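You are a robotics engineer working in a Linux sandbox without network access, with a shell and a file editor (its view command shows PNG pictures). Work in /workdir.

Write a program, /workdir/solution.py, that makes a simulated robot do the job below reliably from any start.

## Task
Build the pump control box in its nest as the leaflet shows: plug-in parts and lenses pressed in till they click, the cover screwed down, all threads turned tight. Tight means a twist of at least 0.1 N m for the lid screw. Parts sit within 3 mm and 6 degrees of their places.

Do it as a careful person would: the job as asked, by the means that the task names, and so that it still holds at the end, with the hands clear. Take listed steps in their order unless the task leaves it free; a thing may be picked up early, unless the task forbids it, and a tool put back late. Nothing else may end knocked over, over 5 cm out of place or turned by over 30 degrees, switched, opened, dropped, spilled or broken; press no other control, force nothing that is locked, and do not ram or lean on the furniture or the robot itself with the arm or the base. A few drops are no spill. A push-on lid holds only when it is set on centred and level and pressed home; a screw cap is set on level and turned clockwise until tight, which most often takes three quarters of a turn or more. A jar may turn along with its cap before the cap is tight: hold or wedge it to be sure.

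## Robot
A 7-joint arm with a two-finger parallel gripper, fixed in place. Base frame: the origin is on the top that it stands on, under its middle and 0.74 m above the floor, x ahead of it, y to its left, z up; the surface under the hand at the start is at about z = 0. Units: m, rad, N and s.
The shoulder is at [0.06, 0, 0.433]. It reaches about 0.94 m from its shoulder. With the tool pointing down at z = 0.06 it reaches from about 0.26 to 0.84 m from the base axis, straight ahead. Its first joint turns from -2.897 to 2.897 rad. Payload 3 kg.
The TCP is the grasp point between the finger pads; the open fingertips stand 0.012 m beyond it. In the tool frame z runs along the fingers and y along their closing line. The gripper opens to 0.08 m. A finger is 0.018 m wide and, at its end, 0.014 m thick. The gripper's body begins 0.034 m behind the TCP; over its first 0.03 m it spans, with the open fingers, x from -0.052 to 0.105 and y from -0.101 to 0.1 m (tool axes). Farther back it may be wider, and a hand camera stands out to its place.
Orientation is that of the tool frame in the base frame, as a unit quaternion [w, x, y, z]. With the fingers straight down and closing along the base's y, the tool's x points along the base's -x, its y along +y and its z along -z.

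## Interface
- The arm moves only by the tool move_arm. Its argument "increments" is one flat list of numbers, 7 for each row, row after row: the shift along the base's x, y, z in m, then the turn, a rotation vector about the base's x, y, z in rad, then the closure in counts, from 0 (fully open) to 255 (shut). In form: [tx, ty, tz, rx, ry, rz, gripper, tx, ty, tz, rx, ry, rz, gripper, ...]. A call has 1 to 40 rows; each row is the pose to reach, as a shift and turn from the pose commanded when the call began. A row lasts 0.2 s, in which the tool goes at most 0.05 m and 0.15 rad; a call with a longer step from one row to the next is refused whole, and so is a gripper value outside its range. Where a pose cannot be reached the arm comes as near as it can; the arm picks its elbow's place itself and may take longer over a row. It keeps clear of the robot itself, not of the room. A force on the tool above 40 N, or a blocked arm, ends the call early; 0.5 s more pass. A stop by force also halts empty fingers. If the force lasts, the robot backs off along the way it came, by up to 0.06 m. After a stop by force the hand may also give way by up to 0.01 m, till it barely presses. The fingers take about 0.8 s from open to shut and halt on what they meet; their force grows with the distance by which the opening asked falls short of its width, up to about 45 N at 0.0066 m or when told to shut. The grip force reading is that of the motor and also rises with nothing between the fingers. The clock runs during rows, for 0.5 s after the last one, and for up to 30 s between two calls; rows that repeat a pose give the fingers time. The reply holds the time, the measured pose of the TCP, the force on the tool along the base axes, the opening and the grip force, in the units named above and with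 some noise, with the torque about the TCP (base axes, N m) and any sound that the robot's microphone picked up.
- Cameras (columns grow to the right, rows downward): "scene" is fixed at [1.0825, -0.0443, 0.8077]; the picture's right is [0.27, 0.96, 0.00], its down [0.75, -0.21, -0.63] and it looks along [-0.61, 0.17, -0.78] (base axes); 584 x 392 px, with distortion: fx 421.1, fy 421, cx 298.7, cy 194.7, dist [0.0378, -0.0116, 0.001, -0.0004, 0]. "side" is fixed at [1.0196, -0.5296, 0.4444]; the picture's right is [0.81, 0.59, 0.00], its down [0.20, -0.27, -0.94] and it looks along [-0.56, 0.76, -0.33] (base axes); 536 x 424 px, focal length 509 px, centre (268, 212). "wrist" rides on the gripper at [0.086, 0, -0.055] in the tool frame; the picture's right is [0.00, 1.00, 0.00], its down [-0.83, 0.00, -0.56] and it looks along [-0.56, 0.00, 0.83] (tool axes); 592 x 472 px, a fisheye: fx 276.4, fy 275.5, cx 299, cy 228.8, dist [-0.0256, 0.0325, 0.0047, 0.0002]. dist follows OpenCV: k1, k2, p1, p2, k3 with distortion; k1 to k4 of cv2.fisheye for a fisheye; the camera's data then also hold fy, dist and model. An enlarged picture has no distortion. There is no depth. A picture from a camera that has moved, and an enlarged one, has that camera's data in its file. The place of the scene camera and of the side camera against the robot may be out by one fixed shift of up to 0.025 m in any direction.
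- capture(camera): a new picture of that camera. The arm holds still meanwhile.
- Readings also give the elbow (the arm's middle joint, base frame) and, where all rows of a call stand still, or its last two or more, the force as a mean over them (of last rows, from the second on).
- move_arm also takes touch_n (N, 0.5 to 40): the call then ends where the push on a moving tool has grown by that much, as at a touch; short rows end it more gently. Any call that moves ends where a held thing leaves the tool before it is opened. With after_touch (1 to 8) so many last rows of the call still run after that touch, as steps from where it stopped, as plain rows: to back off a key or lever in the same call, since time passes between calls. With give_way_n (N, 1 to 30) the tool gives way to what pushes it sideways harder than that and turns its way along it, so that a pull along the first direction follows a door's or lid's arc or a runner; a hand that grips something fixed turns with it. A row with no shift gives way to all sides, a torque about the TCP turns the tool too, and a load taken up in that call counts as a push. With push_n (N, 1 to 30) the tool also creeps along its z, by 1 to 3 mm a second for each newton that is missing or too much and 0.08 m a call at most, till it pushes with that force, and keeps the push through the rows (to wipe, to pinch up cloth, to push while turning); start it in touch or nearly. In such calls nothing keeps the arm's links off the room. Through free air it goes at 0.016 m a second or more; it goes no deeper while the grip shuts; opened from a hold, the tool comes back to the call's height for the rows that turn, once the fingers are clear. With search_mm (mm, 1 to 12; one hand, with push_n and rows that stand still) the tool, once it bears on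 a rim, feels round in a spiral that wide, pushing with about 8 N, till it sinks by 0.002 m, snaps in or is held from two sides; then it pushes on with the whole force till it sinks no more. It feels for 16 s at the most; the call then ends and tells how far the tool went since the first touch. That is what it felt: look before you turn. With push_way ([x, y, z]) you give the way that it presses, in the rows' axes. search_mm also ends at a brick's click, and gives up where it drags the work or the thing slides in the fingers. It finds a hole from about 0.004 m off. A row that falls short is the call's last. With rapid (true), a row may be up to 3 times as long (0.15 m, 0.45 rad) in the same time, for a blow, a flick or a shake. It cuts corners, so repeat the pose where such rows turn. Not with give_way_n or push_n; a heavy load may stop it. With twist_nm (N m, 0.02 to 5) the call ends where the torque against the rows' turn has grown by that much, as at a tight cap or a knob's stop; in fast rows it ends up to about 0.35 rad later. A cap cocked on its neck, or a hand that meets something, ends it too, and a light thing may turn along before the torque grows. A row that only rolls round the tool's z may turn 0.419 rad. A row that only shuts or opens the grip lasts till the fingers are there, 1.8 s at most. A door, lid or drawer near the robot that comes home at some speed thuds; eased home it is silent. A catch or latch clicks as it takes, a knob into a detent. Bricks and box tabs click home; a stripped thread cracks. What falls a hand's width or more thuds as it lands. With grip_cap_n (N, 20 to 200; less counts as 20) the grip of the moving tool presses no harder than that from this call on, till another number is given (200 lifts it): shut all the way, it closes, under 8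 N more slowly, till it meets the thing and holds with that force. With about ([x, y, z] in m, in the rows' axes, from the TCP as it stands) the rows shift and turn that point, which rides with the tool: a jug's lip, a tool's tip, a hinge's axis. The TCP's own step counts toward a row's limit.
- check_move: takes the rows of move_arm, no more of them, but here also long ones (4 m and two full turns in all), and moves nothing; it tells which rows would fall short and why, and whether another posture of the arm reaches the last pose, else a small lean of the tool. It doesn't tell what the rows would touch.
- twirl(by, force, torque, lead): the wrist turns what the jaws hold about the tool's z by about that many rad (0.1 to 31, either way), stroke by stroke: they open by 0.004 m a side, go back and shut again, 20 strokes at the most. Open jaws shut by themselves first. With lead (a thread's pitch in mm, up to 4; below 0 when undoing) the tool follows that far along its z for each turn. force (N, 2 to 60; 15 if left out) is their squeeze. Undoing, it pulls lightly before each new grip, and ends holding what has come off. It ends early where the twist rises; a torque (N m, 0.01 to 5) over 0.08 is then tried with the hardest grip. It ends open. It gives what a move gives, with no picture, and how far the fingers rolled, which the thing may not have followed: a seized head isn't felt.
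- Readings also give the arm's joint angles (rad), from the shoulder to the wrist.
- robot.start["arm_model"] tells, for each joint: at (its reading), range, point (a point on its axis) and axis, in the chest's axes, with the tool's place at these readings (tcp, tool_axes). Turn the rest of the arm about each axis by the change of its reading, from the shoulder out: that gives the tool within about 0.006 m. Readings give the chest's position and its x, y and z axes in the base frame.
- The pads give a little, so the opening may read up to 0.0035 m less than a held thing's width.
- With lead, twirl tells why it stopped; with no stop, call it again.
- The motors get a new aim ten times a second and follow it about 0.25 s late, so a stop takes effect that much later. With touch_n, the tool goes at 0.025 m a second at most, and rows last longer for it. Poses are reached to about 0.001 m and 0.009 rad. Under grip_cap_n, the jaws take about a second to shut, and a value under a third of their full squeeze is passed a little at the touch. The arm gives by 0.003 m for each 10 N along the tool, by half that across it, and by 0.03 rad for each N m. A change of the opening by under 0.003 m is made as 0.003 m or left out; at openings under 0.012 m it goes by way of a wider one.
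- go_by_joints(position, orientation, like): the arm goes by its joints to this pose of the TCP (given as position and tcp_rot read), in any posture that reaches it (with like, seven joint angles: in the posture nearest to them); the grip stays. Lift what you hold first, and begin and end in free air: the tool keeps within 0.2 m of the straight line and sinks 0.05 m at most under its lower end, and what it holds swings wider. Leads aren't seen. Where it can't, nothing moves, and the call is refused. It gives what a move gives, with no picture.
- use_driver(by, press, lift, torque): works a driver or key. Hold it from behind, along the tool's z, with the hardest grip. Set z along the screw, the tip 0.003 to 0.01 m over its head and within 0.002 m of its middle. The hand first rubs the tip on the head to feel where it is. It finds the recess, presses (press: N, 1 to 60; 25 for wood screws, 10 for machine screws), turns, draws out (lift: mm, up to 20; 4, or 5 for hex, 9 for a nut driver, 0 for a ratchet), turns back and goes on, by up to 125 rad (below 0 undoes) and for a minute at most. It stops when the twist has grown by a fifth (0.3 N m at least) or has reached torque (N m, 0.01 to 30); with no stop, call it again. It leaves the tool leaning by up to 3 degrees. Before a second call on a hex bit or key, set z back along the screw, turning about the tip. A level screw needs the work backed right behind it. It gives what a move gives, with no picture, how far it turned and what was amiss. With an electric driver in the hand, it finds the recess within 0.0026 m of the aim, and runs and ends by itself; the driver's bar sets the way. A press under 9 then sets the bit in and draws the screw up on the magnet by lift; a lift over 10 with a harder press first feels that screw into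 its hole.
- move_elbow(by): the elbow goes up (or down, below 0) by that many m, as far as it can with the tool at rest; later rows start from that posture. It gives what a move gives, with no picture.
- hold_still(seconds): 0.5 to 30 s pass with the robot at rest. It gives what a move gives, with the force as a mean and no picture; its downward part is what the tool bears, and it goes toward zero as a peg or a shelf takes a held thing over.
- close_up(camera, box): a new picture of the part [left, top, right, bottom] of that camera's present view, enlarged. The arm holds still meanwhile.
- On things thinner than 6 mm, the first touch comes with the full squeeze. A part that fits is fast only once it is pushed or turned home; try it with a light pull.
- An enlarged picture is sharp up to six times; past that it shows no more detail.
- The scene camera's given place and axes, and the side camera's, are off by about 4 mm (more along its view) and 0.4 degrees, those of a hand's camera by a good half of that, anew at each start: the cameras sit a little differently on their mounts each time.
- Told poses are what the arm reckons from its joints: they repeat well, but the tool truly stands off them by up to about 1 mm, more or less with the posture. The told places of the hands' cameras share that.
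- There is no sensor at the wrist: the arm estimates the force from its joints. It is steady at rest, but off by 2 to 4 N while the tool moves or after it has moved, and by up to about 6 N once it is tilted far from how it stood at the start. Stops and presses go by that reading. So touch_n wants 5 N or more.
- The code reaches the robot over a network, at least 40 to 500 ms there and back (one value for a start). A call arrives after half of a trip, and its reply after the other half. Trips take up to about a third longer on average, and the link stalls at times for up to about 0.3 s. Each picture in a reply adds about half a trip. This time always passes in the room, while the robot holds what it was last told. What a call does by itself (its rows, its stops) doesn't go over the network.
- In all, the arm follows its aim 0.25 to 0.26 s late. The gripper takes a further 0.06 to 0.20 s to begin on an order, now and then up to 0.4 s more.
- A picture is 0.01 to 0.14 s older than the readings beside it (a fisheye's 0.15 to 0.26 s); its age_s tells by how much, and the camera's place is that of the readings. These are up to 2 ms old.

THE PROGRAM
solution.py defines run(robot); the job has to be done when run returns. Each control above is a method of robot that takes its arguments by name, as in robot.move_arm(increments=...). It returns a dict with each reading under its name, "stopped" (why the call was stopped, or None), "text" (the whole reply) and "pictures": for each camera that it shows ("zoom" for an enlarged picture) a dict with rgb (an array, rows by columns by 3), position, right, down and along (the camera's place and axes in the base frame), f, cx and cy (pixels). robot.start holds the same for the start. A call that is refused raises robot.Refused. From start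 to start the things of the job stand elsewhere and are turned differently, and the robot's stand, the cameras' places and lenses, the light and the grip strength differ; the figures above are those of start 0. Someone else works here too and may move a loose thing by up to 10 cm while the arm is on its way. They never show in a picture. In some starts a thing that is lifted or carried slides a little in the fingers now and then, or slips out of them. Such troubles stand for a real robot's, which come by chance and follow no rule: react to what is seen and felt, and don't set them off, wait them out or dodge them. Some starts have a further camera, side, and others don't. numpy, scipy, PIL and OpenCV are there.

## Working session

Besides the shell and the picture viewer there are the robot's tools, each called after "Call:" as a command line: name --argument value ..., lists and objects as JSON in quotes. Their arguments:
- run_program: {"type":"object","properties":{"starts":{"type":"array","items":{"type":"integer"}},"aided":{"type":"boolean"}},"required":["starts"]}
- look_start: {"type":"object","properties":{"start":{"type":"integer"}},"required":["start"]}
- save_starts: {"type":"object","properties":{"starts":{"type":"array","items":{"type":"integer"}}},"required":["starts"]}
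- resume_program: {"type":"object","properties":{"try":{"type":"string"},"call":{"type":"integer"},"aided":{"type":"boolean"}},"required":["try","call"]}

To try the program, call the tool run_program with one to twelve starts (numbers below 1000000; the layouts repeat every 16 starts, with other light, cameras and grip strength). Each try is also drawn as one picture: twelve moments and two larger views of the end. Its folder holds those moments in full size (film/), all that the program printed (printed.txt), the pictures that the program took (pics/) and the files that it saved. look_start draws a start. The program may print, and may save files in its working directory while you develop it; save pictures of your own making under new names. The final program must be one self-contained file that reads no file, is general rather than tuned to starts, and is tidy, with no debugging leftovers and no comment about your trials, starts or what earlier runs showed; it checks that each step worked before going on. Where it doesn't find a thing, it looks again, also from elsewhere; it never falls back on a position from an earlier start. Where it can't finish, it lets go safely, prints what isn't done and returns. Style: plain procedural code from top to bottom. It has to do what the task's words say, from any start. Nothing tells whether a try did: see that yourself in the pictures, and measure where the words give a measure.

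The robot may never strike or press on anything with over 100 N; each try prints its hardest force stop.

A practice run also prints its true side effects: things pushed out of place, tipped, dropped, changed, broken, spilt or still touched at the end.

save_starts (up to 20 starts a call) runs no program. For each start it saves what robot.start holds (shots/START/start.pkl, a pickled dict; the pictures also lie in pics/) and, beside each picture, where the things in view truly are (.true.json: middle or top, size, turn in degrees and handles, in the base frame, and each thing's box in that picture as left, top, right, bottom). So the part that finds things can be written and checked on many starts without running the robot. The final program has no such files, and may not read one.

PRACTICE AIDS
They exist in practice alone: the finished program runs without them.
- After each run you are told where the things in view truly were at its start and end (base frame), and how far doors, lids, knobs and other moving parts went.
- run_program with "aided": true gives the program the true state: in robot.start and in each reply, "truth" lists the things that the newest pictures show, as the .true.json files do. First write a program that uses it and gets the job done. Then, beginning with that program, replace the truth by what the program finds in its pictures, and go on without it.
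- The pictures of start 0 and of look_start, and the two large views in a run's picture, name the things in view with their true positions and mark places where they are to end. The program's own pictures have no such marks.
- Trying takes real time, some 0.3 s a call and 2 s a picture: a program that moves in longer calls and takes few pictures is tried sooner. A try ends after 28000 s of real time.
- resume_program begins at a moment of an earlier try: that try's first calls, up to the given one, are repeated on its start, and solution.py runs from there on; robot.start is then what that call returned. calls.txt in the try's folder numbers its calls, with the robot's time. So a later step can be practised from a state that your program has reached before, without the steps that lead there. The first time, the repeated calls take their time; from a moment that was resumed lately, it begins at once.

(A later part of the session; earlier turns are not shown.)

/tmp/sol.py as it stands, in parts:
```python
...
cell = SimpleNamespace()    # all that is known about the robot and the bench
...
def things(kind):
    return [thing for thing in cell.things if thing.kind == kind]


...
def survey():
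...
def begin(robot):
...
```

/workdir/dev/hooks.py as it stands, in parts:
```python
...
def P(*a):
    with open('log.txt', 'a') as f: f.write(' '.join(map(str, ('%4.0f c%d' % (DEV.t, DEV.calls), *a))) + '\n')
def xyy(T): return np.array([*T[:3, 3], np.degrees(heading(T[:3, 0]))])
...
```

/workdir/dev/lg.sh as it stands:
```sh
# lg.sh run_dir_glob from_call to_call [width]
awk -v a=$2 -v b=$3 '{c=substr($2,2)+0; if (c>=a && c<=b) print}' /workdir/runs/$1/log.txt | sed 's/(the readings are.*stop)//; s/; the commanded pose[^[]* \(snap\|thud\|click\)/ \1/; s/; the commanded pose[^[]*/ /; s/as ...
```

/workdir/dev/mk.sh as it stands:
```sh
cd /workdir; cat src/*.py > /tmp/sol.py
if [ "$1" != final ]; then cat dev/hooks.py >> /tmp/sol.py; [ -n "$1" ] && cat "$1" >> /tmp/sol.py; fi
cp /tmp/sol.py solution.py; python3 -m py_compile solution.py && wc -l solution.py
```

View /workdir/pics/ends.png

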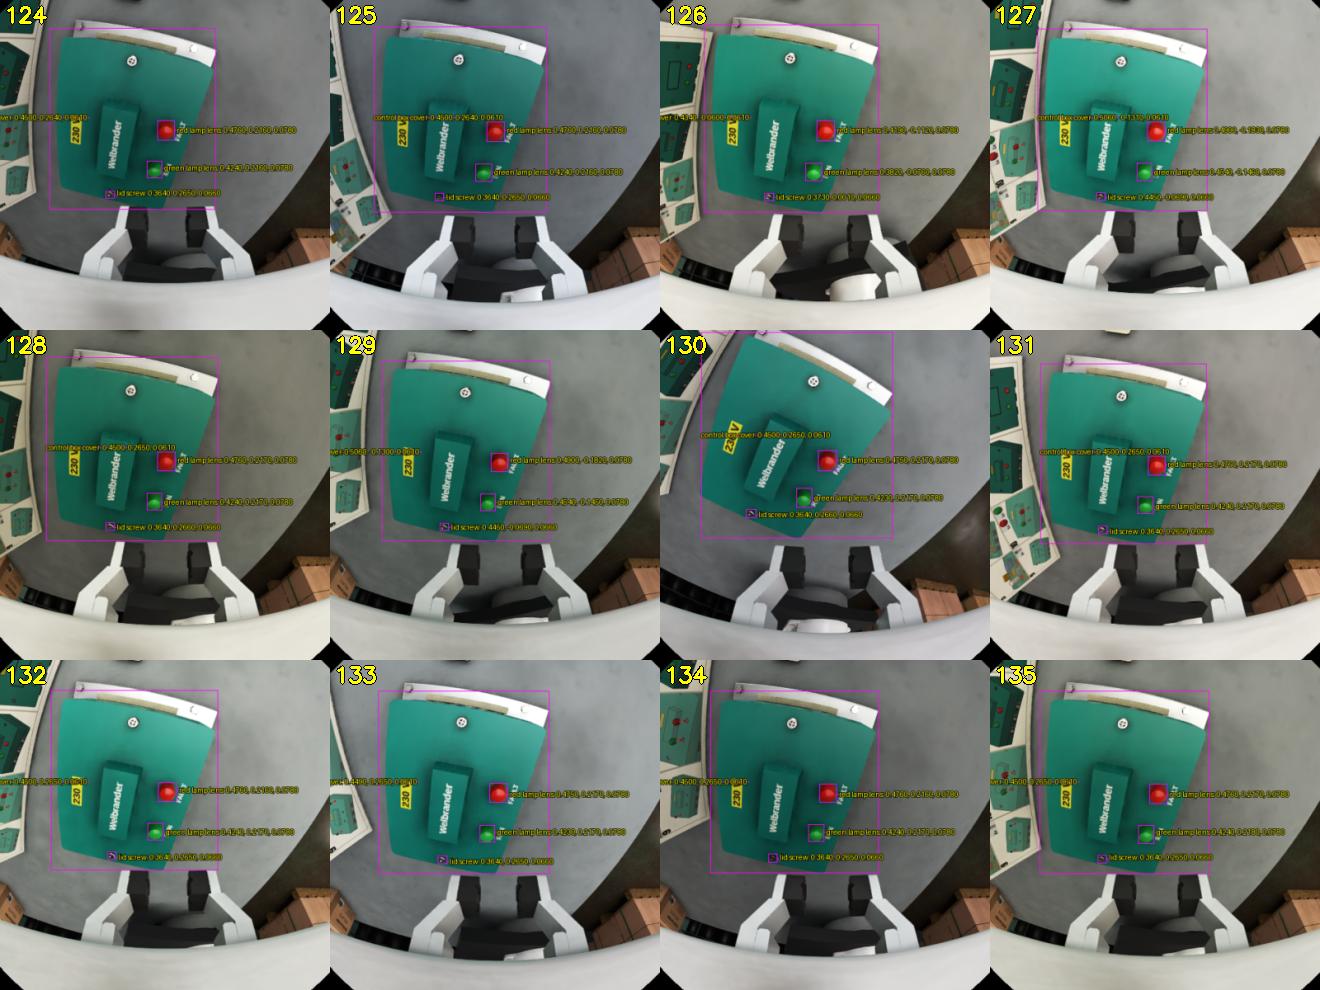

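View /workdir/pics/m.png

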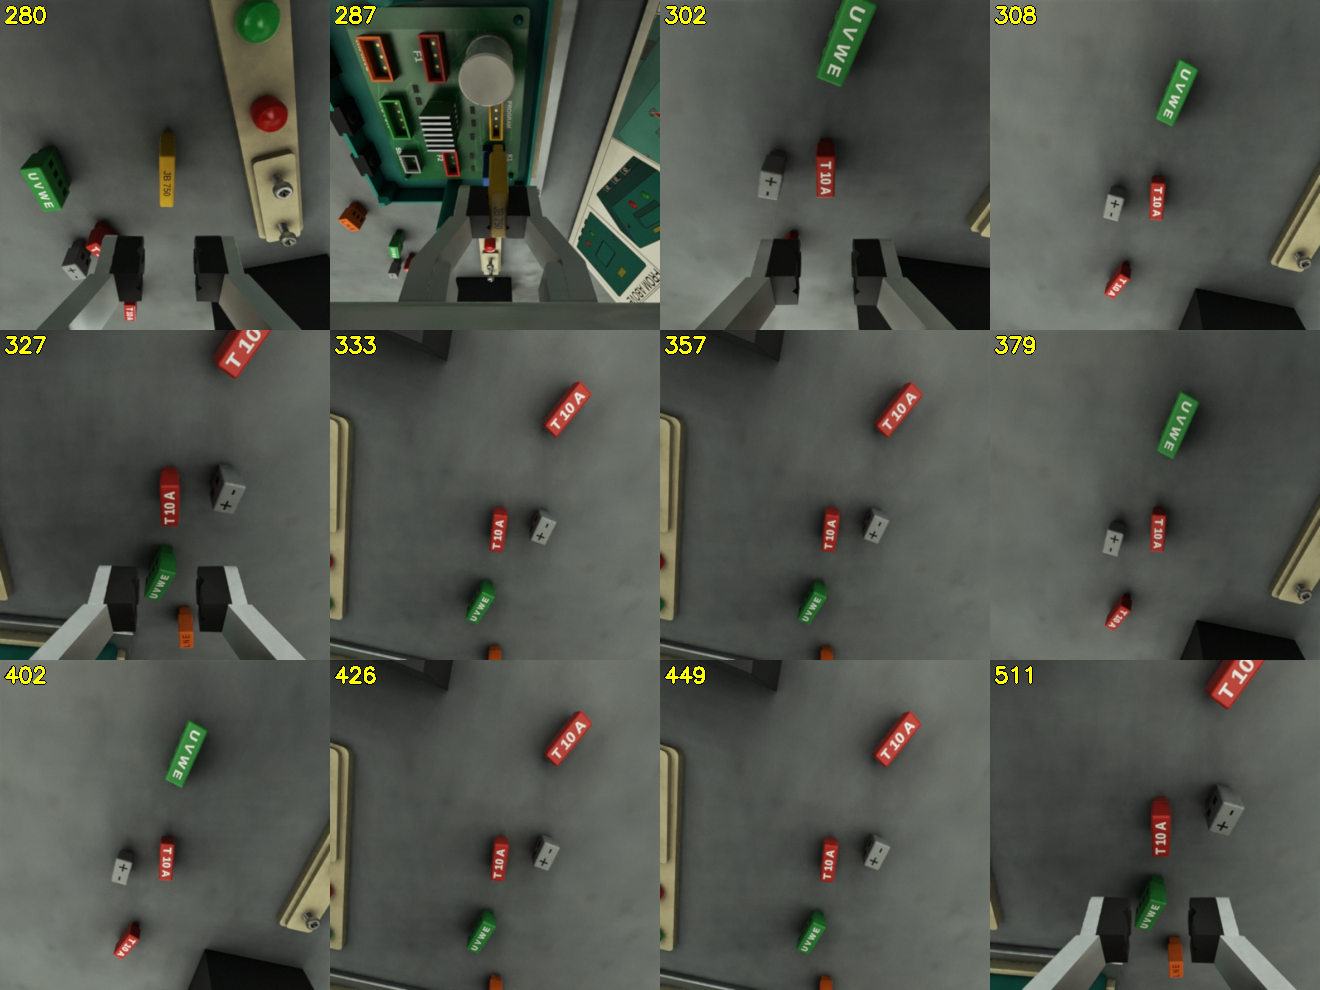

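```bash
cd /workdir && cat > /tmp/xs.py <<'E'
def run(robot):
    begin(robot)
    survey()
    P('WORLD', '; '.join(t.kind + str(xyy(t.pose).round().astype(int)) for t in cell.things))
    sys.stdout.write('sensor plug %s\n' % xyy(things('sensor plug')[0].pose).round())
E
sh dev/mk.sh /tmp/xs.py
```

```text
1985 solution.py
```

Call:
resume_program --try "051_start135" --call 0

```text
refused: call: 1 to 1135 in that try
```

```bash
cd /workdir && ls -d runs/052*; sh dev/lg.sh "052_start135" 0 100 600 | grep -v "fit "; cp /tmp/final_051.py solution.py
```

```text
ls: cannot access 'runs/052*': No such file or directory
awk: fatal: cannot open file `/workdir/runs/052_start135/log.txt' for reading: No such file or directory
```

```bash
cd /workdir; md5sum solution.py /tmp/final_051.py; wc -l solution.py; ls runs | tail -15; cat /tmp/xs.py
```

```text
375ec251669f97110085bda8cf4dd8b3  solution.py
375ec251669f97110085bda8cf4dd8b3  /tmp/final_051.py
1886 solution.py
050_start121
050_start122
050_start123
051_start124
051_start125
051_start126
051_start127
051_start128
051_start129
051_start130
051_start131
051_start132
051_start133
051_start134
051_start135
def run(robot):
    begin(robot)
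    survey()
    P('WORLD', '; '.join(t.kind + str(xyy(t.pose).round().astype(int)) for t in cell.things))
    sys.stdout.write('sensor plug %s\n' % xyy(things('sensor plug')[0].pose).round())
```

```bash
cd /workdir; cat runs/051_start135/printed.txt | head -60; ls runs/051_start135 runs/051_start135/pics | head -40; wc -l src/*
```

```text
fuse: stopped in row 19: the force on the tool changed by as much as was asked; the commanded pose now lies on the row's line, as far along as the tool got
fuse: stopped in row 18: the force on the tool changed by as much as was asked; the commanded pose now lies on the row's line, as far along as the tool got
fuse: stopped in row 19: the force on the tool changed by as much as was asked; the commanded pose now lies on the row's line, as far along as the tool got
fuse: stopped in row 19: the force on the tool changed by as much as was asked; the commanded pose now lies on the row's line, as far along as the tool got
fuse: stopped in row 19: the force on the tool changed by as much as was asked; the commanded pose now lies on the row's line, as far along as the tool got
fuse: stopped in row 19: the force on the tool changed by as much as was asked; the commanded pose now lies on the row's line, as far along as the tool got
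fuse: stopped in row 19: the force on the tool changed by as much as was asked; the commanded pose now lies on the row's line, as far along as the tool got
fuse: stopped in row 20: the force on the tool changed by as much as was asked; the commanded pose now lies on the row's line, as far along as the tool got
fuse: stopped in row 18: the force on the tool changed by as much as was asked; the commanded pose now lies on the row's line, as far along as the tool got
sensor plug: the fingers have not found it
The box is built.
runs/051_start135:
calls.txt
film
film.png
pics
printed.txt
solution.py

runs/051_start135/pics:
000_scene.json
000_scene.png
000_side.json
000_side.png
000_wrist.json
000_wrist.png
004_wrist.json
004_wrist.png
008_zoom.json
008_zoom.png
012_zoom.json
012_zoom.png
017_zoom.json
017_zoom.png
021_wrist.json
021_wrist.png
025_wrist.json
025_wrist.png
030_wrist.json
030_wrist.png
035_wrist.json
035_wrist.png
039_zoom.json
039_zoom.png
043_zoom.json
043_zoom.png
047_zoom.json
047_zoom.png
053_zoom.json
053_zoom.png
057_zoom.json
  106 src/a_core.py
  183 src/b_shapes.py
  161 src/c_arm.py
   53 src/d_cam.py
  238 src/e_fit.py
  310 src/f_world.py
  292 src/g_plan.py
  543 src/h_job.py
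 1886 total
```

```bash
cd /workdir; cat src/a_core.py src/b_shapes.py
```

```text
"""Builds the pump control box in its nest, in the order of the leaflet.

Lengths are in mm, angles in rad, and a pose is a 4 x 4 matrix in the robot's base frame.
A thing's own frame lies in the middle of its underside, x along its long side.
"""
import contextlib
import itertools
import re
from types import SimpleNamespace

import cv2
import numpy as np
from numpy.linalg import inv, norm
from scipy.ndimage import uniform_filter
from scipy.spatial.transform import Rotation

cell = SimpleNamespace()    # all that is known about the robot and the bench


# ---------------------------------------------------------------- poses

X, Y, Z = np.eye(3)
DOWN = np.diag([-1.0, 1.0, -1.0])


def rot(vector):
    return cv2.Rodrigues(np.asarray(vector, float))[0]


def rotvec(R):
    return Rotation.from_matrix(R).as_rotvec()


def frame(place, R=np.eye(3)):
    T = np.eye(4)
    T[:3, :3], T[:3, 3] = R, place
    return T


def at(x, y, z=0.0, yaw=0.0):
    return frame((x, y, z), rot(yaw * Z))


def shifted(T, shift):
    return frame(T[:3, 3] + shift, T[:3, :3])


def apply(T, points):
    return np.asarray(points, float) @ T[:3, :3].T + T[:3, 3]


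def turned(place, R):
    """The displacement that turns things about a place."""
    return frame(place - R @ place, R)


def unit(v):
    return v / (norm(v, axis=-1, keepdims=True) + 1e-12)


def wrap(angle):
    return (angle + np.pi) % (2 * np.pi) - np.pi


def heading(v):
    return np.arctan2(v[1], v[0])


def toward(angle):
    return np.array([np.cos(angle), np.sin(angle), 0.0])


def angle_between(a, b):
    return np.arctan2(norm(np.cross(a, b)), a @ b)


def swing(a, b):
    """The shortest turn from direction a to direction b, as a rotation vector."""
    return unit(np.cross(a, b)) * angle_between(a, b)


def hand(place, yaw, pitch=0.0):
    """A tool pose whose camera looks toward yaw; a positive pitch raises the camera."""
    return frame(place, rot(yaw * Z) @ rot(pitch * Y) @ DOWN)


def bearing(place):
    return heading(place - cell.shoulder)


def wrist_roll(T):
    """The tool's turn against the arm's plane, in the range of the last joint, and its lean."""
    lean = swing(-Z, T[:3, 2])
    yaw = heading(-(rot(-lean) @ T[:3, 0]))
    return wrap(yaw - bearing(T[:3, 3]) - 0.78) + 0.78, lean


def glide(A, B, step, turn_step=0.13):
    """Evenly spaced tool poses from A (left out) to B."""
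    (roll_a, lean_a), (roll_b, lean_b) = wrist_roll(A), wrist_roll(B)
    a, b = A[:3, 3], B[:3, 3]
    turn = roll_b - roll_a + wrap(bearing(b) - bearing(a))
    n = int(np.ceil(max(norm(b - a) / step, np.hypot(turn, norm(lean_b - lean_a)) / turn_step, 1)))
    return [frame(a + t * (b - a), rot(lean_a + t * (lean_b - lean_a))
                  @ rot((bearing(a) + roll_a + t * turn) * Z) @ DOWN)
            for t in np.arange(1, n + 1) / n]


# ---------------------------------------------------------------- shapes

def block(x, y, low, high, length, width, corner=0.0, edge=0.0, foot=None):
    """An upright block: its middle, its half sizes, the radius of its corners, of its upper and of its lower edges."""
    return [x, y, (low + high) / 2, length / 2, width / 2, (high - low) / 2, max(corner, edge), edge,
            edge if foot is None else foot]


def drum(x, y, low, high, diameter, edge=0.0, foot=None):
    return block(x, y, low, high, diameter, diameter, diameter / 2, edge, foot)


def girdle(half_x, half_y, corner, spacing):
    """Points round a rounded rectangle, and the outward direction at each."""
    a, b = half_x - corner, half_y - corner
    ends = np.cumsum([0, 2 * b, np.pi / 2 * corner, 2 * a, np.pi / 2 * corner])
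    count = max(4, int(ends[-1] / spacing))
    along = (np.arange(count) + 0.5) / count * ends[-1]
    turn = np.interp(along, ends, np.array([0, 0, 1, 1, 2]) * np.pi / 2)
    out = np.c_[np.cos(turn), np.sin(turn), 0 * turn]
    points = corner * out + np.c_[np.interp(along, ends, [a, a, a, -a, -a]),
                                  np.interp(along, ends, [-b, b, b, b, b]), 0 * turn]
    return np.r_[points, -points], np.r_[out, -out]


def edges_of(solid, owner, spacing):
    """Rows of: point on the core, normals of the two faces that meet there, direction, radius, owner."""
    middle, (hx, hy, hz, corner, edge, foot), rows = np.array(solid[:3]), solid[3:], []
    for up, radius in ((-1, foot), (1, edge)):
        step = min(spacing, (hx + hy) / 3) * (1 - radius / max(hx, hy))
        ring = zip(*girdle(hx - radius, hy - radius, corner - radius, step))
        if hz == 0:
            return [[*(middle + p), *Z, *-Z, *np.cross(Z, out), 0, -1] for p, out in ring]
        rows += [[*(middle + p + up * (hz - radius) * Z), *(up * Z), *out, *np.cross(Z, out), radius, owner] for p, out in ring]
    heights = np.arange(foot - hz + min(spacing / 2, hz - edge), hz - edge, spacing)
    return rows + [[*(middle + [i * (hx - corner), j * (hy - corner), z]), *(i * X), *(j * Y), *Z, corner, owner]
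                   for i in (-1, 1) for j in (-1, 1) for z in heights]


def skin_of(solids, spacing):
    """Points on the sides and the underside of solids."""
    points = []
    for solid in solids:
        ring = girdle(solid[3], solid[4], solid[6], spacing)[0]
        heights = np.linspace(-solid[5], solid[5], 2 + int(2 * solid[5] / spacing))
        points += [ring + solid[:3] + z * Z for z in heights] + [ring / 2 + solid[:3] - solid[5] * Z]
    return np.vstack(points)


def shape(solids, colour, marks=(), extras=(), signs=(), repeat=2 * np.pi, rolls=(), **handling):
    """Solids and flat marks are matched in pictures, extras only take up room, signs are coloured spots.

    repeat is the turn after which it looks the same; rolls are the turns that lay it down;
    most_tilt bounds its tilt after a fall, and likeness is how well its outline must match then;
    patch is the least area of its colour, which may have gaps of some width.
    handling: the solid to take it by, how far the fingers may overlap that and how hard they
    may squeeze, the depth of its seat, how far the hand may lean there, the push that it takes, and whether it clicks.
    """
    solids = np.array(solids, float)
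    low, high = (solids[:, :3] - solids[:, 3:6]).min(0), (solids[:, :3] + solids[:, 3:6]).max(0)
    radius, middle = norm(high - low) / 2, (low + high) / 2
    edges = [row for owner, solid in enumerate([*solids, *marks]) for row in edges_of(solid, owner, radius / 16)]
    skin = skin_of(solids, radius / 10)
    rests = [frame(-(R @ middle) * [1, 1, 0] - (skin @ R[2]).min() * Z, R)
             for R in map(rot, np.radians([(0, 0, 0), *rolls]))]
    return SimpleNamespace(solids=np.array([*solids, *extras], float), matched=len(solids), edges=np.array(edges),
                           skin=skin, size=high - low, middle=middle, radius=radius, colour=colour,
                           signs=signs or [(colour, middle + 0.7 * (skin[::7] - middle))], repeat=repeat, rests=rests,
                           **{"patch": 0.15 * radius ** 2, "gaps": 0.3 * radius, "handle": 0, "clicks": False,
                              "squeeze": 200, "lean": 0.02, "push": 14, "most_tilt": 0.7 if radius > 50 else np.pi,
                              "likeness": 0.55, **handling})


def plug(length, width, height, colour):
    return shape([block(0, 0, 8, height, length, width, edge=1.0), block(0, 0, 0, 8, length - 3, width - 3)], colour,
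                 repeat=np.pi, rolls=[(90, 0, 0), (0, 90, 0), (180, 0, 0)], overlaps=(14, 10, 7, 5), entry=9, lean=0.62,
                 push=32, clicks=True)


def lens(colour):
    return shape([drum(0, 0, 6, 20, 16.4, edge=6.2, foot=0), drum(0, 0, 0, 6, 11.1, foot=1.3)], colour,
                 repeat=0, rolls=[(90, 0, 0), (180, 0, 0)], overlaps=(12.2,), entry=6, push=32, clicks=True)


def streak(x0, x1, y, z):
    return np.linspace((x0, y, z), (x1, y, z), 9)


SHAPES = {
    "mains plug": plug(26, 12, 25, "orange"),
    "motor plug": plug(33, 12, 25, "green"),
    "sensor plug": plug(19, 12, 25, "grey"),
    "fuse": plug(28, 10, 24, "red"),
    "module": plug(35, 8, 32, "yellow"),
    "relay": plug(29, 17, 36, "blue"),
    "capacitor": shape([drum(0, 0, 8, 43, 28, edge=1.0), drum(0, 0, 0, 8, 23)], "grey",
                       repeat=0, rolls=[(90, 0, 0), (180, 0, 0)], overlaps=(14, 10, 7), entry=9, push=32, clicks=True),
    "grommet": shape([block(0, 0, 0, 18, 20.5, 10.9), *(block(0, y, 0, 18, 26, 3.55) for y in (-3.73, 3.73))], "black",
                     repeat=np.pi, rolls=[(90, 0, 0), (0, 90, 0)], overlaps=(12, 8, 5), squeeze=20, entry=18, lean=0.36,
                     most_tilt=1.6),
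    "green lens": lens("green"),
    "red lens": lens("red"),
    "screw": shape([drum(0, 0, 19.8, 24, 10.8, edge=2.6, foot=0.4), drum(0, 0, 0, 19.8, 5.5, foot=1.8)], "grey",
                   repeat=0, rolls=[(81.5, 0, 0), (180, 0, 0)], overlaps=(3.6,), entry=16, push=6, lean=1.1, likeness=0.45),
}

THREAD = 4      # how far a screw goes down on its thread

SOCKETS = [("relay", 46, 34), ("capacitor", -46, 32), ("module", 0, 36), ("fuse", -46, -4), ("fuse", 46, -4),
           ("sensor plug", 46, -40), ("motor plug", 0, -40), ("mains plug", -46, -40)]

SHAPES["board"] = shape(
    [block(0, 0, 0, 2, 150, 114, corner=3), block(0, -4, 2, 28, 28, 20),
     *(block(x, y, 2, 11, *(SHAPES[kind].size[:2] + 2.6), corner=15.3 * (kind == "capacitor")) for kind, x, y in SOCKETS)],
    "green", marks=[drum(x, y, 2, 2, 6) for x in (-68, 68) for y in (-50, 50)],
    signs=[("green", np.r_[streak(-60, 60, 53, 2), streak(-60, 60, -53, 2), streak(-70, 70, 14, 2)]),
           ("yellow", np.r_[streak(-16, 16, 31.7, 10), streak(-16, 16, 40.3, 10)])],
    handle=1, overlaps=(14, 10), entry=8, lean=0.36)

SHAPES["cover"] = shape(
    [block(0, 0, 0, 42, 200, 152, corner=5, edge=2), block(0, 0, 42, 58, 82, 37, edge=2)], "teal",
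    marks=[*(drum(x, 0, 42, 42, 6.4) for x in (-86, 86)), *(drum(x, -48, 42, 42, 12) for x in (-26, 26)),
           block(0, 50, 42, 42, 36.6, 14)],
    signs=[("teal", np.r_[streak(-80, 80, 30, 42), streak(-80, 80, -30, 42)]),
           ("teal", np.r_[streak(-16, 16, -45, 42), streak(-16, 16, -55, 42)]),
           ("lemon", np.r_[streak(-16, 16, 45, 42), streak(-16, 16, 55, 42)])],
    patch=8000, gaps=6, handle=1, overlaps=(13, 10), entry=14, lean=0.36)

SHAPES["base"] = shape(
    [block(0, 0, 10, 14, 200, 152, corner=5), block(0, 74.5, 14, 32, 192, 3),
     *(block(x, 0, 14, 32, 3, 144) for x in (-98.5, 98.5)),
     *(block(x, -74.5, 14, 32, length, 3) for x, length in ((-76.25, 39.5), (-23, 25), (23, 25), (76.25, 39.5))),
     *(drum(x, 0, 14, 70.7, 12) for x in (-86, 86))], "teal",
    marks=[*(drum(x, 0, 70.7, 70.7, 5.2) for x in (-86, 86)),
           *(drum(x, y, 20, 20, 9.8) for x in (-68, 68) for y in (-42, 58))],
    extras=[block(0, 3.3, 0, 10, 242, 186.5), *(block(x, y, 14, 40, 12, 12) for x in (-91, 91) for y in (-67, 67)),
            *(drum(x, y, 10, 16, 13) for x in (-112, 112) for y in (-60, 87)), block(0, 80.5, 10, 18, 160, 8),
            *(block(side * 104.5, 11, 10, 18, 8, 102) for side in (-1, 1)),
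            *(block(side * 82, -80.5, 10, 18, 21, 8) for side in (-1, 1))],
    patch=22000, gaps=6)

SHAPES["strip"] = shape([block(67.5, 0, 0, 8, 167, 32, corner=4), block(112.5, 0, 8, 14, 74, 24, corner=3)], "white",
                        signs=[("green", streak(-3, 3, 0, 18)), ("red", streak(42, 48, 0, 18))], patch=100)
SHAPES["driver"] = shape([block(0, 0, 0, 65, 70, 106)], "black", repeat=np.pi,
                         extras=[drum(0, 0, 65, 125, 36), block(0, 0, 110, 250, 56, 56, corner=12)],
                         signs=[("black", streak(-30, 30, 0, 30)),
                                *(("orange", np.r_[streak(-15, 15, -10, z), streak(-15, 15, 10, z)]) for z in (200, 140))])
SHAPES["leaflet"] = shape([block(0, 0, -1, 0, 422, 303)], "white",
                          signs=[("teal", np.r_[streak(-185, -20, 75, 0), streak(130, 175, -22, 0)]),
                                 ("teal", np.r_[streak(-180, 190, -92, 0), streak(-160, 190, -125, 0)]),
                                 ("grey", np.vstack([streak(-200, 200, y, 0) for y in (-147, -60, 31, 135)]))])
SHAPES["base"].rests = SHAPES["strip"].rests = [np.eye(4)]
SHAPES["leaflet"].rests = [frame(135 * Z, rot(np.radians(60) * X))]

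# The robot's stand, in its base frame, and the wall and cartons at the back of the bench, in the nest's frame.
STAND = np.array([block(-62, 40, 65, 100, 418, 350), block(20, 0, 100, 245, 230, 190, corner=90),
                  drum(60, 0, 100, 520, 120), drum(-200, 150, 0, 900, 120)])
BACKDROP = np.array([block(0, 490, 0, 900, 1400, 100), *(block(x, 400, 0, 120, 220, 110) for x in (-540, 540))])


def hand_solids(opening):
    """What of the hand hides things from its camera, in the tool frame."""
    return np.array([block(0, 0, -110, -31, 30, 204),
                     *(block(0, side * (opening / 2 + 7), -7, 12.5, 19, 14) for side in (-1, 1)),
                     *(block(0, side * (opening / 2 + 16), -35, -7, 24, 30) for side in (-1, 1))])


def depth_in(solids, points):
    """The distance of points from the nearest solid, below zero inside it."""
    q = np.abs(points[:, None] - solids[:, :3]) - solids[:, 3:6]
    flat = q[..., :2] + solids[:, 6:7]
    side = norm(np.maximum(flat, 0), axis=-1) + np.minimum(flat.max(-1), 0) - solids[:, 6]
    return (np.hypot(np.maximum(side, 0), np.maximum(q[..., 2], 0)) + np.minimum(np.maximum(side, q[..., 2]), 0)).min(1)


def blocked(solids, points, eye):
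    """For each point and each solid, whether the solid lies between the point and the eye."""
    half = solids[:, 3:6] + 0.03 - 0.12 * solids[:, 6:7] * [1, 1, 0]
    ray = (eye - points + 1e-9)[:, None]
    middle, spread = (solids[:, :3] - points[:, None]) / ray, half / np.abs(ray)
    return np.maximum((middle - spread).max(-1), 0) < np.minimum((middle + spread).min(-1), 1)
```

```bash
cd /workdir; cat src/c_arm.py src/d_cam.py src/e_fit.py
```

```text
# ---------------------------------------------------------------- the arm

STIFFNESS = 3.2     # of the arm, downward, in N for each mm


class Setback(Exception):
    """A step has not worked out."""


class Jam(Setback):
    """The arm does not get on from its posture."""


class Bump(Setback):
    """The hand has met something hard."""


class Impasse(Exception):
    """The job cannot go on."""


def note(reply):
    """Keeps the readings of a reply."""
    if "position" in reply:
        w, x, y, z = reply["tcp_rot"]
        cell.tool = frame(1000 * np.array(reply["position"]), Rotation.from_quat([x, y, z, w]).as_matrix())
        cell.gap = 1000 * reply["finger_gap"]
        cell.force = np.array(reply["contact_force"])
        cell.elbow, cell.joints, cell.time = 1000 * np.array(reply["elbow"]), reply["joint angles"], reply["t"]
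    sound = str(reply.get("heard", ""))
    cell.heard, cell.popped = cell.heard + sound, cell.popped or "pop" in sound
    return reply


def rows_for(poses):
    closure = float(np.clip(255 * (1 - cell.opening / 80), 0, 255))
    return [float(v) for T in poses for v in
            (*(T[:3, 3] - cell.aim[:3, 3]) / 1000, *rotvec(T[:3, :3] @ cell.aim[:3, :3].T), closure)]


def send(poses, **options):
    """Runs the tool through the poses, 0.2 s each; gives the reason of a stop, or None."""
    for first in range(0, len(poses), 22):
        part = poses[first:first + 22]
        moved = norm(part[-1][:3, 3] - cell.aim[:3, 3])
        reply = note(cell.robot.move_arm(increments=rows_for(part), **options))
        cell.aim = part[-1]
        miss = cell.tool[:3, 3] - cell.aim[:3, 3]
        twist = rotvec(cell.tool[:3, :3] @ cell.aim[:3, :3].T)
        if reply["stopped"] or "push_n" in options or "out of reach" in reply["text"]:
            cell.aim = cell.tool if norm(twist) > 0.015 else shifted(cell.aim, miss)
            if "passed its limit" in str(reply["stopped"]):
                raise Bump("the hand has met something hard")
            return reply["stopped"]
        if moved > 1.5:
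            share = 1.0 if norm(miss) > 2 or norm(twist) > 0.03 else 0.4
            turn = rot(share * twist) if moved > 20 else np.eye(3)
            cell.aim = frame(cell.aim[:3, 3] + share * miss, turn @ cell.aim[:3, :3])
    return None


def move(*goals, step=30.0, **options):
    """Moves in straight lines through the goals, step mm in each row, and rests a moment at each."""
    poses, last = [], cell.aim
    for goal in goals:
        poses += glide(last, goal, step) + [goal]
        last = goal
    stop = send(poses, **options)
    if stop:
        raise Jam(stop) if "blocked" in stop else Setback(stop)


def roll(angle):
    """Turns the upright tool clockwise about itself."""
    for _ in range(2):
        stop = send([frame(cell.aim[:3, 3], rot(-turn * Z) @ cell.aim[:3, :3]) for turn in np.linspace(0, angle / 2, 7)[1:]])
        if stop:
            raise Setback(stop)


def apart(A, B):
    """How far two tool poses differ, a radian counting as 50 mm."""
    return norm(A[:3, 3] - B[:3, 3]) + 50 * norm(rotvec(A[:3, :3] @ B[:3, :3].T))


def backed(tool, distance):
    return tool @ at(0, 0, -distance)


def settle(goal):
    """Brings the tool exactly over a goal. Small moves up and down shake off the joints' friction."""
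    move(goal, step=8)
    for attempt in range(6):
        if norm((cell.tool - goal)[:2, 3]) < 0.35:
            break
        move(shifted(goal, 2 * (1 - attempt % 2) * Z))


def press(force, rounds=7, **options):
    """Creeps down with that force till the tool sinks no more."""
    with contextlib.suppress(Bump):
        for _ in range(rounds):
            height = cell.tool[2, 3]
            stop = send([cell.aim] * 9, push_n=force, push_way=[0, 0, -1], **options)
            if stop or height - cell.tool[2, 3] < 1.5:
                break


def clicked():
    return "snap" in cell.heard


def bear(force, floor=0.0):
    """Raises or eases the push on what is under the tool to that force, but goes no lower than floor.

    It goes in small steps, so that nothing is struck when a part gives way, and it slants
    toward the robot, since the loaded arm yields outward. After a click a light push is enough.
    """
    way = -Z - 0.13 * toward(bearing(cell.tool[:3, 3]))
    with contextlib.suppress(Bump):
        for _ in range(12):
            step = min(((min(force, 15) if clicked() else force) - cell.force[2]) / STIFFNESS, 4)
            if abs(step) < 0.6 or (step > 0 and cell.tool[2, 3] < floor):
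                break
            goal = shifted(cell.aim, step * way)
            if send(glide(cell.aim, goal, 1.0 if step > 0 else 3.0) + [goal]):
                break
    cell.aim = shifted(cell.aim, cell.tool[:3, 3] - cell.aim[:3, 3])


def set_fingers(opening, **options):
    cell.opening = opening
    with contextlib.suppress(Bump):
        send([cell.aim], **options)


def raise_elbow():
    """Brings the elbow back over the arm when it has drifted to one side."""
    side = toward(bearing(cell.tool[:3, 3] - 207 * cell.tool[:3, 2]) + np.pi / 2)
    if abs((cell.elbow - cell.shoulder) @ side) > 60 and abs(cell.joints[4]) < np.pi / 2:
        note(cell.robot.move_elbow(by=0.2))


def rise_to(height):
    send(glide(cell.aim, shifted(cell.aim, max(height - cell.aim[2, 3], 0) * Z), 20))


def untangle():
    """Near the robot the arm may wind itself into a posture that reaches little. It is set right high over the bench."""
    way, turn = bearing(cell.tool[:3, 3]), np.clip(wrist_roll(cell.tool)[0], -1.5, 3)
    outward = max(340 - norm((cell.tool[:3, 3] - cell.shoulder)[:2]), 0) * toward(way)
    goal = hand(cell.shoulder * [1, 1, 0] + 490 * toward(way) + 340 * Z, way + turn)
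    for corner in (*(shifted(cell.aim, outward + max(height - cell.aim[2, 3], 0) * Z) for height in (150, 300)), goal):
        send(glide(cell.aim, corner, 25))
    with contextlib.suppress(cell.robot.Refused):
        note(cell.robot.go_by_joints(position=list(goal[:3, 3] / 1000),
                                     orientation=list(np.roll(Rotation.from_matrix(goal[:3, :3]).as_quat(), 1)),
                                     like=[way, -0.05, 0, 2.4, 0, 0.75, -turn]))
    cell.aim = cell.tool


# ---------------------------------------------------------------- the hand camera

def nudge(x):
    """A small displacement: three shifts in mm, three turns in degrees."""
    return frame(x[:3], rot(np.radians(x[3:6])))


def told_pose(picture):
    u, _, vt = np.linalg.svd(np.array([picture[axis] for axis in ("right", "down", "along")]).T)
    return frame(1000 * np.array(picture["position"]), u @ vt)


def view_of(picture):
    told = told_pose(picture)
    return SimpleNamespace(rgb=picture["rgb"], told=told, pose=told @ cell.eye, tool=cell.tool,
                           f=np.array([picture["f"], picture.get("fy", picture["f"])]),
                           centre=np.array([picture["cx"], picture["cy"]]),
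                           fisheye=picture["dist"] if picture.get("model") == "fisheye" else None,
                           size=np.array(picture["rgb"].shape[1::-1]), gap=cell.gap, tints={},
                           soft=cv2.GaussianBlur(np.sqrt(picture["rgb"].astype(np.float32)), (0, 0), 0.8))


def project(view, points, pose=None):
    pose = view.pose if pose is None else pose
    p = (np.asarray(points, float) - pose[:3, 3]) @ pose[:3, :3]
    if view.fisheye is None:
        return p[..., :2] / np.maximum(p[..., 2:], 1.0) * view.f + view.centre
    r = norm(p[..., :2], axis=-1, keepdims=True) + 1e-9
    t = np.arctan2(r, p[..., 2:])
    k = view.fisheye
    return p[..., :2] / r * t * (1 + k[0] * t ** 2 + k[1] * t ** 4 + k[2] * t ** 6 + k[3] * t ** 8) * view.f + view.centre


def steady():
    """Pictures are a little older than their readings, so the arm has to be at rest."""
    note(cell.robot.hold_still(seconds=0.5))


def capture():
    steady()
    return view_of(note(cell.robot.capture(camera="wrist"))["pictures"]["wrist"])


def enlarge(place, radius):
    """An enlarged picture of what lies within radius of a place."""
    steady()
    eye = cell.tool @ cell.mount @ cell.eye
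    half = np.clip(cell.lens.f[0] * np.arctan(radius / norm(place - eye[:3, 3])), 36, 200)
    middle = np.clip(project(cell.lens, place, eye), half, cell.lens.size - half)
    box = [int(v) for v in (*(middle - half), *(middle + half))]
    return view_of(note(cell.robot.close_up(camera="wrist", box=box))["pictures"]["zoom"])


# ---------------------------------------------------------------- matching shapes to pictures

HUES = {"red": (3, 9), "orange": (23, 9), "yellow": (44, 11), "lemon": (62, 22), "green": (125, 22), "teal": (171, 12),
        "blue": (218, 22)}


def ramp(values, none, full):
    return np.clip((values - none) / (full - none), 0, 1)


def tint(view, colour):
    """How surely each pixel has a colour, from 0 to 1."""
    if colour not in view.tints:
        balanced = (cv2.GaussianBlur(view.rgb.astype(float), (0, 0), 0.7) / cell.grey).astype(np.float32)
        hue, saturation, value = cv2.split(cv2.cvtColor(balanced, cv2.COLOR_RGB2HSV))
        if colour in HUES:
            middle, spread = HUES[colour]
            off = np.abs((hue - middle + 180) % 360 - 180)
            sure = ramp(saturation, 0.2, 0.45) * ramp(off, spread + 5, spread) * ramp(value, 8, 16)
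        elif colour == "black":
            usual = cv2.medianBlur(cv2.resize(view.rgb[..., 1], (64, 64), interpolation=cv2.INTER_AREA), 31)
            sure = ramp(value / (cv2.resize(usual, view.size) + 1.0), 0.7, 0.45) * ramp(saturation * value, 30, 20)
        elif colour == "white":
            sure = ramp(value / np.percentile(value, 97), 0.5, 1.0) * ramp(saturation, 0.4, 0.25)
        else:
            sure = ramp(saturation, 0.4, 0.25)
        view.tints[colour] = sure.astype(np.float32)
    return view.tints[colour]


def sample(view, layer, points):
    """The values of a layer of a picture where points show."""
    spots = np.clip(project(view, points) + 0.5, 0, view.size - 1).astype(int)
    return layer[spots[..., 1], spots[..., 0]]


def in_sight(view, points, others=()):
    """Which points lie in the picture with neither the hand nor other solids in front of them."""
    eye, spots = view.pose[:3, 3], project(view, points)
    seen = ((spots > 4) & (spots < view.size - 5)).all(1) & (unit(points - eye) @ view.pose[:3, 2] > 0.5)
    for solids, T in [*others, (hand_solids(view.gap), view.tool)]:
        seen &= ~blocked(solids, apply(inv(T), points), apply(inv(T), eye)).any(1)
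    return seen


def outline(view, form, pose, others=()):
    """The edges of a shape that a view can show, as points in the shape's frame and in the picture."""
    eye = apply(inv(pose), view.pose[:3, 3])
    core, first, second, along = (form.edges[:, k:k + 3] for k in (0, 3, 6, 9))
    radius, owner = form.edges[:, 12], form.edges[:, 13]
    ray = unit(eye - core)
    a, b = (first * ray).sum(1), (second * ray).sum(1)
    crease = (a > 0) & (b > 0)
    out = unit(np.where(crease[:, None], first + second, abs(b)[:, None] * first + abs(a)[:, None] * second))
    points = core + radius[:, None] * out + 0.1 * ray * (owner < 0)[:, None]
    keep = np.flatnonzero((a * b < 0) | (crease & (radius < 2.5) & (np.minimum(a, b) > 0.1)))
    rest = owner[:, None] != np.arange(len(form.solids))
    keep = keep[~(blocked(form.solids, points[keep], eye) & rest[keep]).any(1)]
    beside = points[keep] + 0.5 * out[keep]
    backed = (blocked(form.solids, beside - 300 * ray[keep], eye) & rest[keep])[:, :form.matched].any(1)
    outer = ~backed & (owner[keep] >= 0) & ~crease[keep]
    spots, ahead, aside = project(view, apply(pose, [points[keep], points[keep] + along[keep], beside]))
    across = unit(ahead - spots)[:, ::-1] * [1, -1]
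    scale = view.f[0] / norm(points[keep] - eye, axis=1)
    weight = np.where(crease[keep], 0.3, 1.0) * np.clip(norm(ahead - spots, axis=1) / scale, 0.1, 1)
    seen = in_sight(view, apply(pose, points[keep]), others)
    across *= np.where((across * (aside - spots)).sum(1, keepdims=True) < 0, -1, 1)
    return SimpleNamespace(points=points[keep][seen], spots=spots[seen], across=across[seen], scale=scale[seen],
                           outer=outer[seen], weight=weight[seen] / max(weight.sum(), 1))


def trace(view, form, pose, reach, others=()):
    """Looks across each edge of a shape, reach mm to either side, for the edge in the picture."""
    edge = outline(view, form, pose, others)
    if len(edge.points) < 5:
        return None
    span = max(2.0, reach * np.median(edge.scale))
    steps = np.arange(-np.ceil(span) - 2.5, np.ceil(span) + 2.6, 0.5)
    line = edge.spots[:, None] + steps[:, None] * edge.across[:, None]
    grids = [(line + aside * edge.across[:, None, ::-1] * [1, -1]).astype(np.float32) for aside in range(-2, 3)]
    light, colour = (np.mean([cv2.remap(layer, grid, None, cv2.INTER_LINEAR, borderMode=cv2.BORDER_REPLICATE)
                              for grid in grids], 0) for layer in (view.soft, tint(view, form.colour)))
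    slope, steps = norm(light[:, 5:-3] - light[:, 3:-5], axis=2), steps[5:-5]
    left, middle, right = slope[:, :-2], slope[:, 1:-1], slope[:, 2:]
    peaks = middle * ((middle >= left) & (middle > right))
    leaves = ramp(colour[:, :-10] - colour[:, 10:], 0.1, 0.6) * edge.outer[:, None]
    best = np.arange(len(line)), (np.sqrt(peaks) * (0.15 + leaves) * np.exp(-(steps / span) ** 2)).argmax(1)
    offset = steps[best[1]] + 0.25 * (left - right)[best] / np.minimum((left - 2 * middle + right)[best], -1e-3)
    strength = ramp(peaks[best], 0.1, 0.3)
    close = np.exp(-(offset / np.maximum(1.0, (0.35 + form.radius / 200) * edge.scale)) ** 2)
    return SimpleNamespace(view=view, points=edge.points, spots=edge.spots + offset[:, None] * edge.across,
                           across=edge.across / edge.scale[:, None],
                           weight=edge.weight * strength * (1 + min(reach, 3) * leaves[best]),
                           shown=edge.weight.sum(), support=edge.weight @ (strength * close) / edge.weight.sum())


def signs_agree(view, form, pose, others):
    """How well the picture has a shape's colours where they belong, from 0 to 1."""
    agree = 1.0
    for colour, points in form.signs:
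        points = apply(pose, points)
        points = points[in_sight(view, points, others)]
        if len(points) > 2:
            agree *= ramp(sample(view, tint(view, colour), points).mean(), -0.1, 0.25)
    return agree


def fit(views, form, pose, slack, reaches, others=(), axes=np.eye(3), eye_slack=np.zeros(6)):
    """Moves a shape till its edges lie on those in the pictures.

    slack tells how far each of the six ways of a nudge is expected to go, along the given axes;
    eye_slack does the same for the camera on its mount.
    """
    pivot = frame(apply(pose, form.middle), axes)
    slack, x = np.r_[slack, eye_slack], np.zeros(12)
    free = np.flatnonzero(slack)

    def moved(x):
        return pivot @ nudge(x[:6] * slack[:6]) @ inv(pivot) @ pose, cell.eye @ nudge(x[6:] * slack[6:])

    def misses(x):
        T, eye = moved(x)
        return np.concatenate([((project(t.view, apply(T, t.points), t.view.told @ eye) - t.spots) * t.across).sum(1)
                               for t in traces])

    for reach in reaches:
        for view in views:
            view.pose = view.told @ moved(x)[1]
        traces = [t for t in (trace(view, form, moved(x)[0], reach, others) for view in views) if t]
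        if not traces:
            return SimpleNamespace(pose=pose, eye=cell.eye, support=0.0, shown=0.0)
        miss = misses(x)
        slopes = np.array([misses(x + 0.01 * np.eye(12)[k]) - miss for k in free]).T / 0.01
        trust, step = 1500 * np.concatenate([t.weight for t in traces]), np.zeros(len(free))
        for _ in range(6):
            weight = trust / (1 + ((miss + slopes @ step) / (0.35 * reach)) ** 2)
            step = -np.linalg.solve(slopes.T * weight @ slopes + np.eye(len(free)), slopes.T @ (weight * miss) + x[free])
        x[free] += step
    pose, eye = moved(x)
    return SimpleNamespace(pose=pose, eye=eye, shown=np.mean([t.shown for t in traces]),
                           support=np.mean([t.support * signs_agree(t.view, form, pose, others) for t in traces]))


def ground(view, spots, height):
    """Where the rays through pixels meet a level plane."""
    flat = (np.asarray(spots, float) - view.centre) / view.f
    if view.fisheye is None:
        rays = np.concatenate([flat, np.ones_like(flat[..., :1])], -1)
    else:
        angles = np.linspace(0, 1.5, 300)
        bent = angles * (1 + sum(k * angles ** (2 * i + 2) for i, k in enumerate(view.fisheye)))
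        angle = np.interp(norm(flat, axis=-1, keepdims=True), bent, angles)
        rays = np.concatenate([unit(flat) * np.sin(angle), np.cos(angle)], -1)
    rays = rays @ view.pose[:3, :3].T
    return view.pose[:3, 3] + rays * (height - view.pose[2, 3]) / np.minimum(rays[..., 2:], -0.05)


def edge_maps(view, corner, zoom, size):
    """For eight directions, how well an edge runs near each pixel of a rescaled cut-out."""
    soft = cv2.GaussianBlur(view.soft, (0, 0), 0.6 / zoom)
    cut = cv2.warpAffine(soft, np.c_[zoom * np.eye(2), -zoom * corner], (size, size), borderMode=cv2.BORDER_REPLICATE)
    dx, dy = cv2.Sobel(cut, cv2.CV_32F, 1, 0) / 8, cv2.Sobel(cut, cv2.CV_32F, 0, 1) / 8
    full = np.sqrt((dx ** 2 + dy ** 2).sum(2)) + 1e-6
    maps = []
    for angle in np.arange(8) * np.pi / 8:
        part = norm(dx * np.cos(angle) + dy * np.sin(angle), axis=2)
        sharp = part - 0.8 * cv2.blur(part, (9, 9))
        edge = np.clip(sharp / 0.3, 0, 1) * (part / full) ** 6
        maps.append(cv2.GaussianBlur(cv2.dilate(edge.astype(np.float32), np.ones((3, 3))), (0, 0), 1.0))
    return np.array(maps)


def rater(view, form, middle, radius, grain):
    """A function that rates, to about grain mm, how well a view shows a shape at a pose plus each of some shifts."""
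    zoom = norm(middle - view.pose[:3, 3]) / view.f[0] / grain
    size = 2 * (int(1.5 * radius / grain) + 80)
    corner = project(view, middle) - size / 2 / zoom
    maps = edge_maps(view, corner, zoom, size)

    def rate(pose, shifts):
        edge = outline(view, form, pose)
        some = slice(None, None, 1 + len(edge.points) // 90)
        spots = project(view, apply(pose, edge.points[some]) + shifts[:, None])
        cells = np.clip((spots - corner) * zoom + 0.5, 0, size - 1).astype(int)
        way = np.round(heading(edge.across[some].T) * 8 / np.pi).astype(int) % 8
        score = maps[way, cells[..., 1], cells[..., 0]] @ edge.weight[some] * some.step
        for colour, points in form.signs:
            points = apply(pose, points[::1 + len(points) // 40]) + shifts[:, None]
            score += 0.4 * sample(view, tint(view, colour), points).mean(1)
        return score

    return rate


def merit(result):
    return result.support * min(result.shown, 0.7)


def match(view, form, place, radius, rests, others):
    """The best pose of a shape that rests, in one of the given ways, within radius of a place."""
    grain = form.radius / 36
    rate = rater(view, form, place + apply(rests[0], form.middle)[2] * Z, radius, grain)
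    steps = np.arange(-radius, radius + grain, 2 * grain)
    shifts = np.array([(x, y, 0) for x in steps for y in steps if np.hypot(x, y) < radius + 2 * grain])
    found = []
    for rest in rests:
        poses = [at(*place, yaw) @ rest
                 for yaw in np.arange(0, (form.repeat if abs(rest[2, 2]) > 0.9 else 2 * np.pi) + 0.01, np.radians(5))]
        table = np.array([rate(pose, shifts) for pose in poses])
        scores = table.max(1)
        peaks = scores * (scores >= np.maximum(np.roll(scores, 1), np.roll(scores, -1)))
        found += [fit([view], form, shifted(poses[k], shifts[table[k].argmax()]), (9, 9, 0, 0, 0, 9),
                      grain * np.array([6, 4, 3, 2, 1, 1]), others) for k in np.argsort(-peaks)[:4]]
    return max(found, key=merit)


def attitudes(form):
    """The rotations that a shape may have after a fall, evenly spread."""
    spacing = 0.33 if form.repeat else 0.2
    return [rot(tilt * toward(way)) @ rot(spin * Z) for tilt in np.arange(0, form.most_tilt, spacing * 0.95)
            for way in np.linspace(0, 2 * np.pi, 1 + int(2 * np.pi * np.sin(tilt) / spacing), endpoint=False)
            for spin in np.arange(0, form.repeat + 0.01 - spacing / 2 * bool(form.repeat), spacing)]


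def match_in_space(views, form, middle, others):
    """The best poses of a shape, tilted anyhow, whose middle is near a place that several views show."""
    grain, reach = form.radius / 16, form.radius / 2
    fine, count = (grain, 9) if form.repeat else (0.6 * grain, 11)
    rates = [rater(view, form, middle, reach, fine) for view in views]
    shifts = np.array([shift for shift in itertools.product(np.linspace(-reach, reach, count), repeat=3) if norm(shift) < 1.1 * reach])
    poses = [frame(middle - R @ form.middle, R) for R in attitudes(form)]
    table = np.array([sum(rate(pose, shifts) for rate in rates) for pose in poses])
    found = [fit(views, form, shifted(poses[k], shifts[table[k].argmax()]), (9,) * 6, grain * np.array([3, 2, 1.5, 1]), others)
             for k in np.argsort(-table.max(1))[:14]]
    return [fit(views, form, result.pose, (9,) * 6, grain * np.array([1.5, 1, 0.7, 0.5, 0.5]), others)
            for result in sorted(found, key=merit)[-5:]]
```

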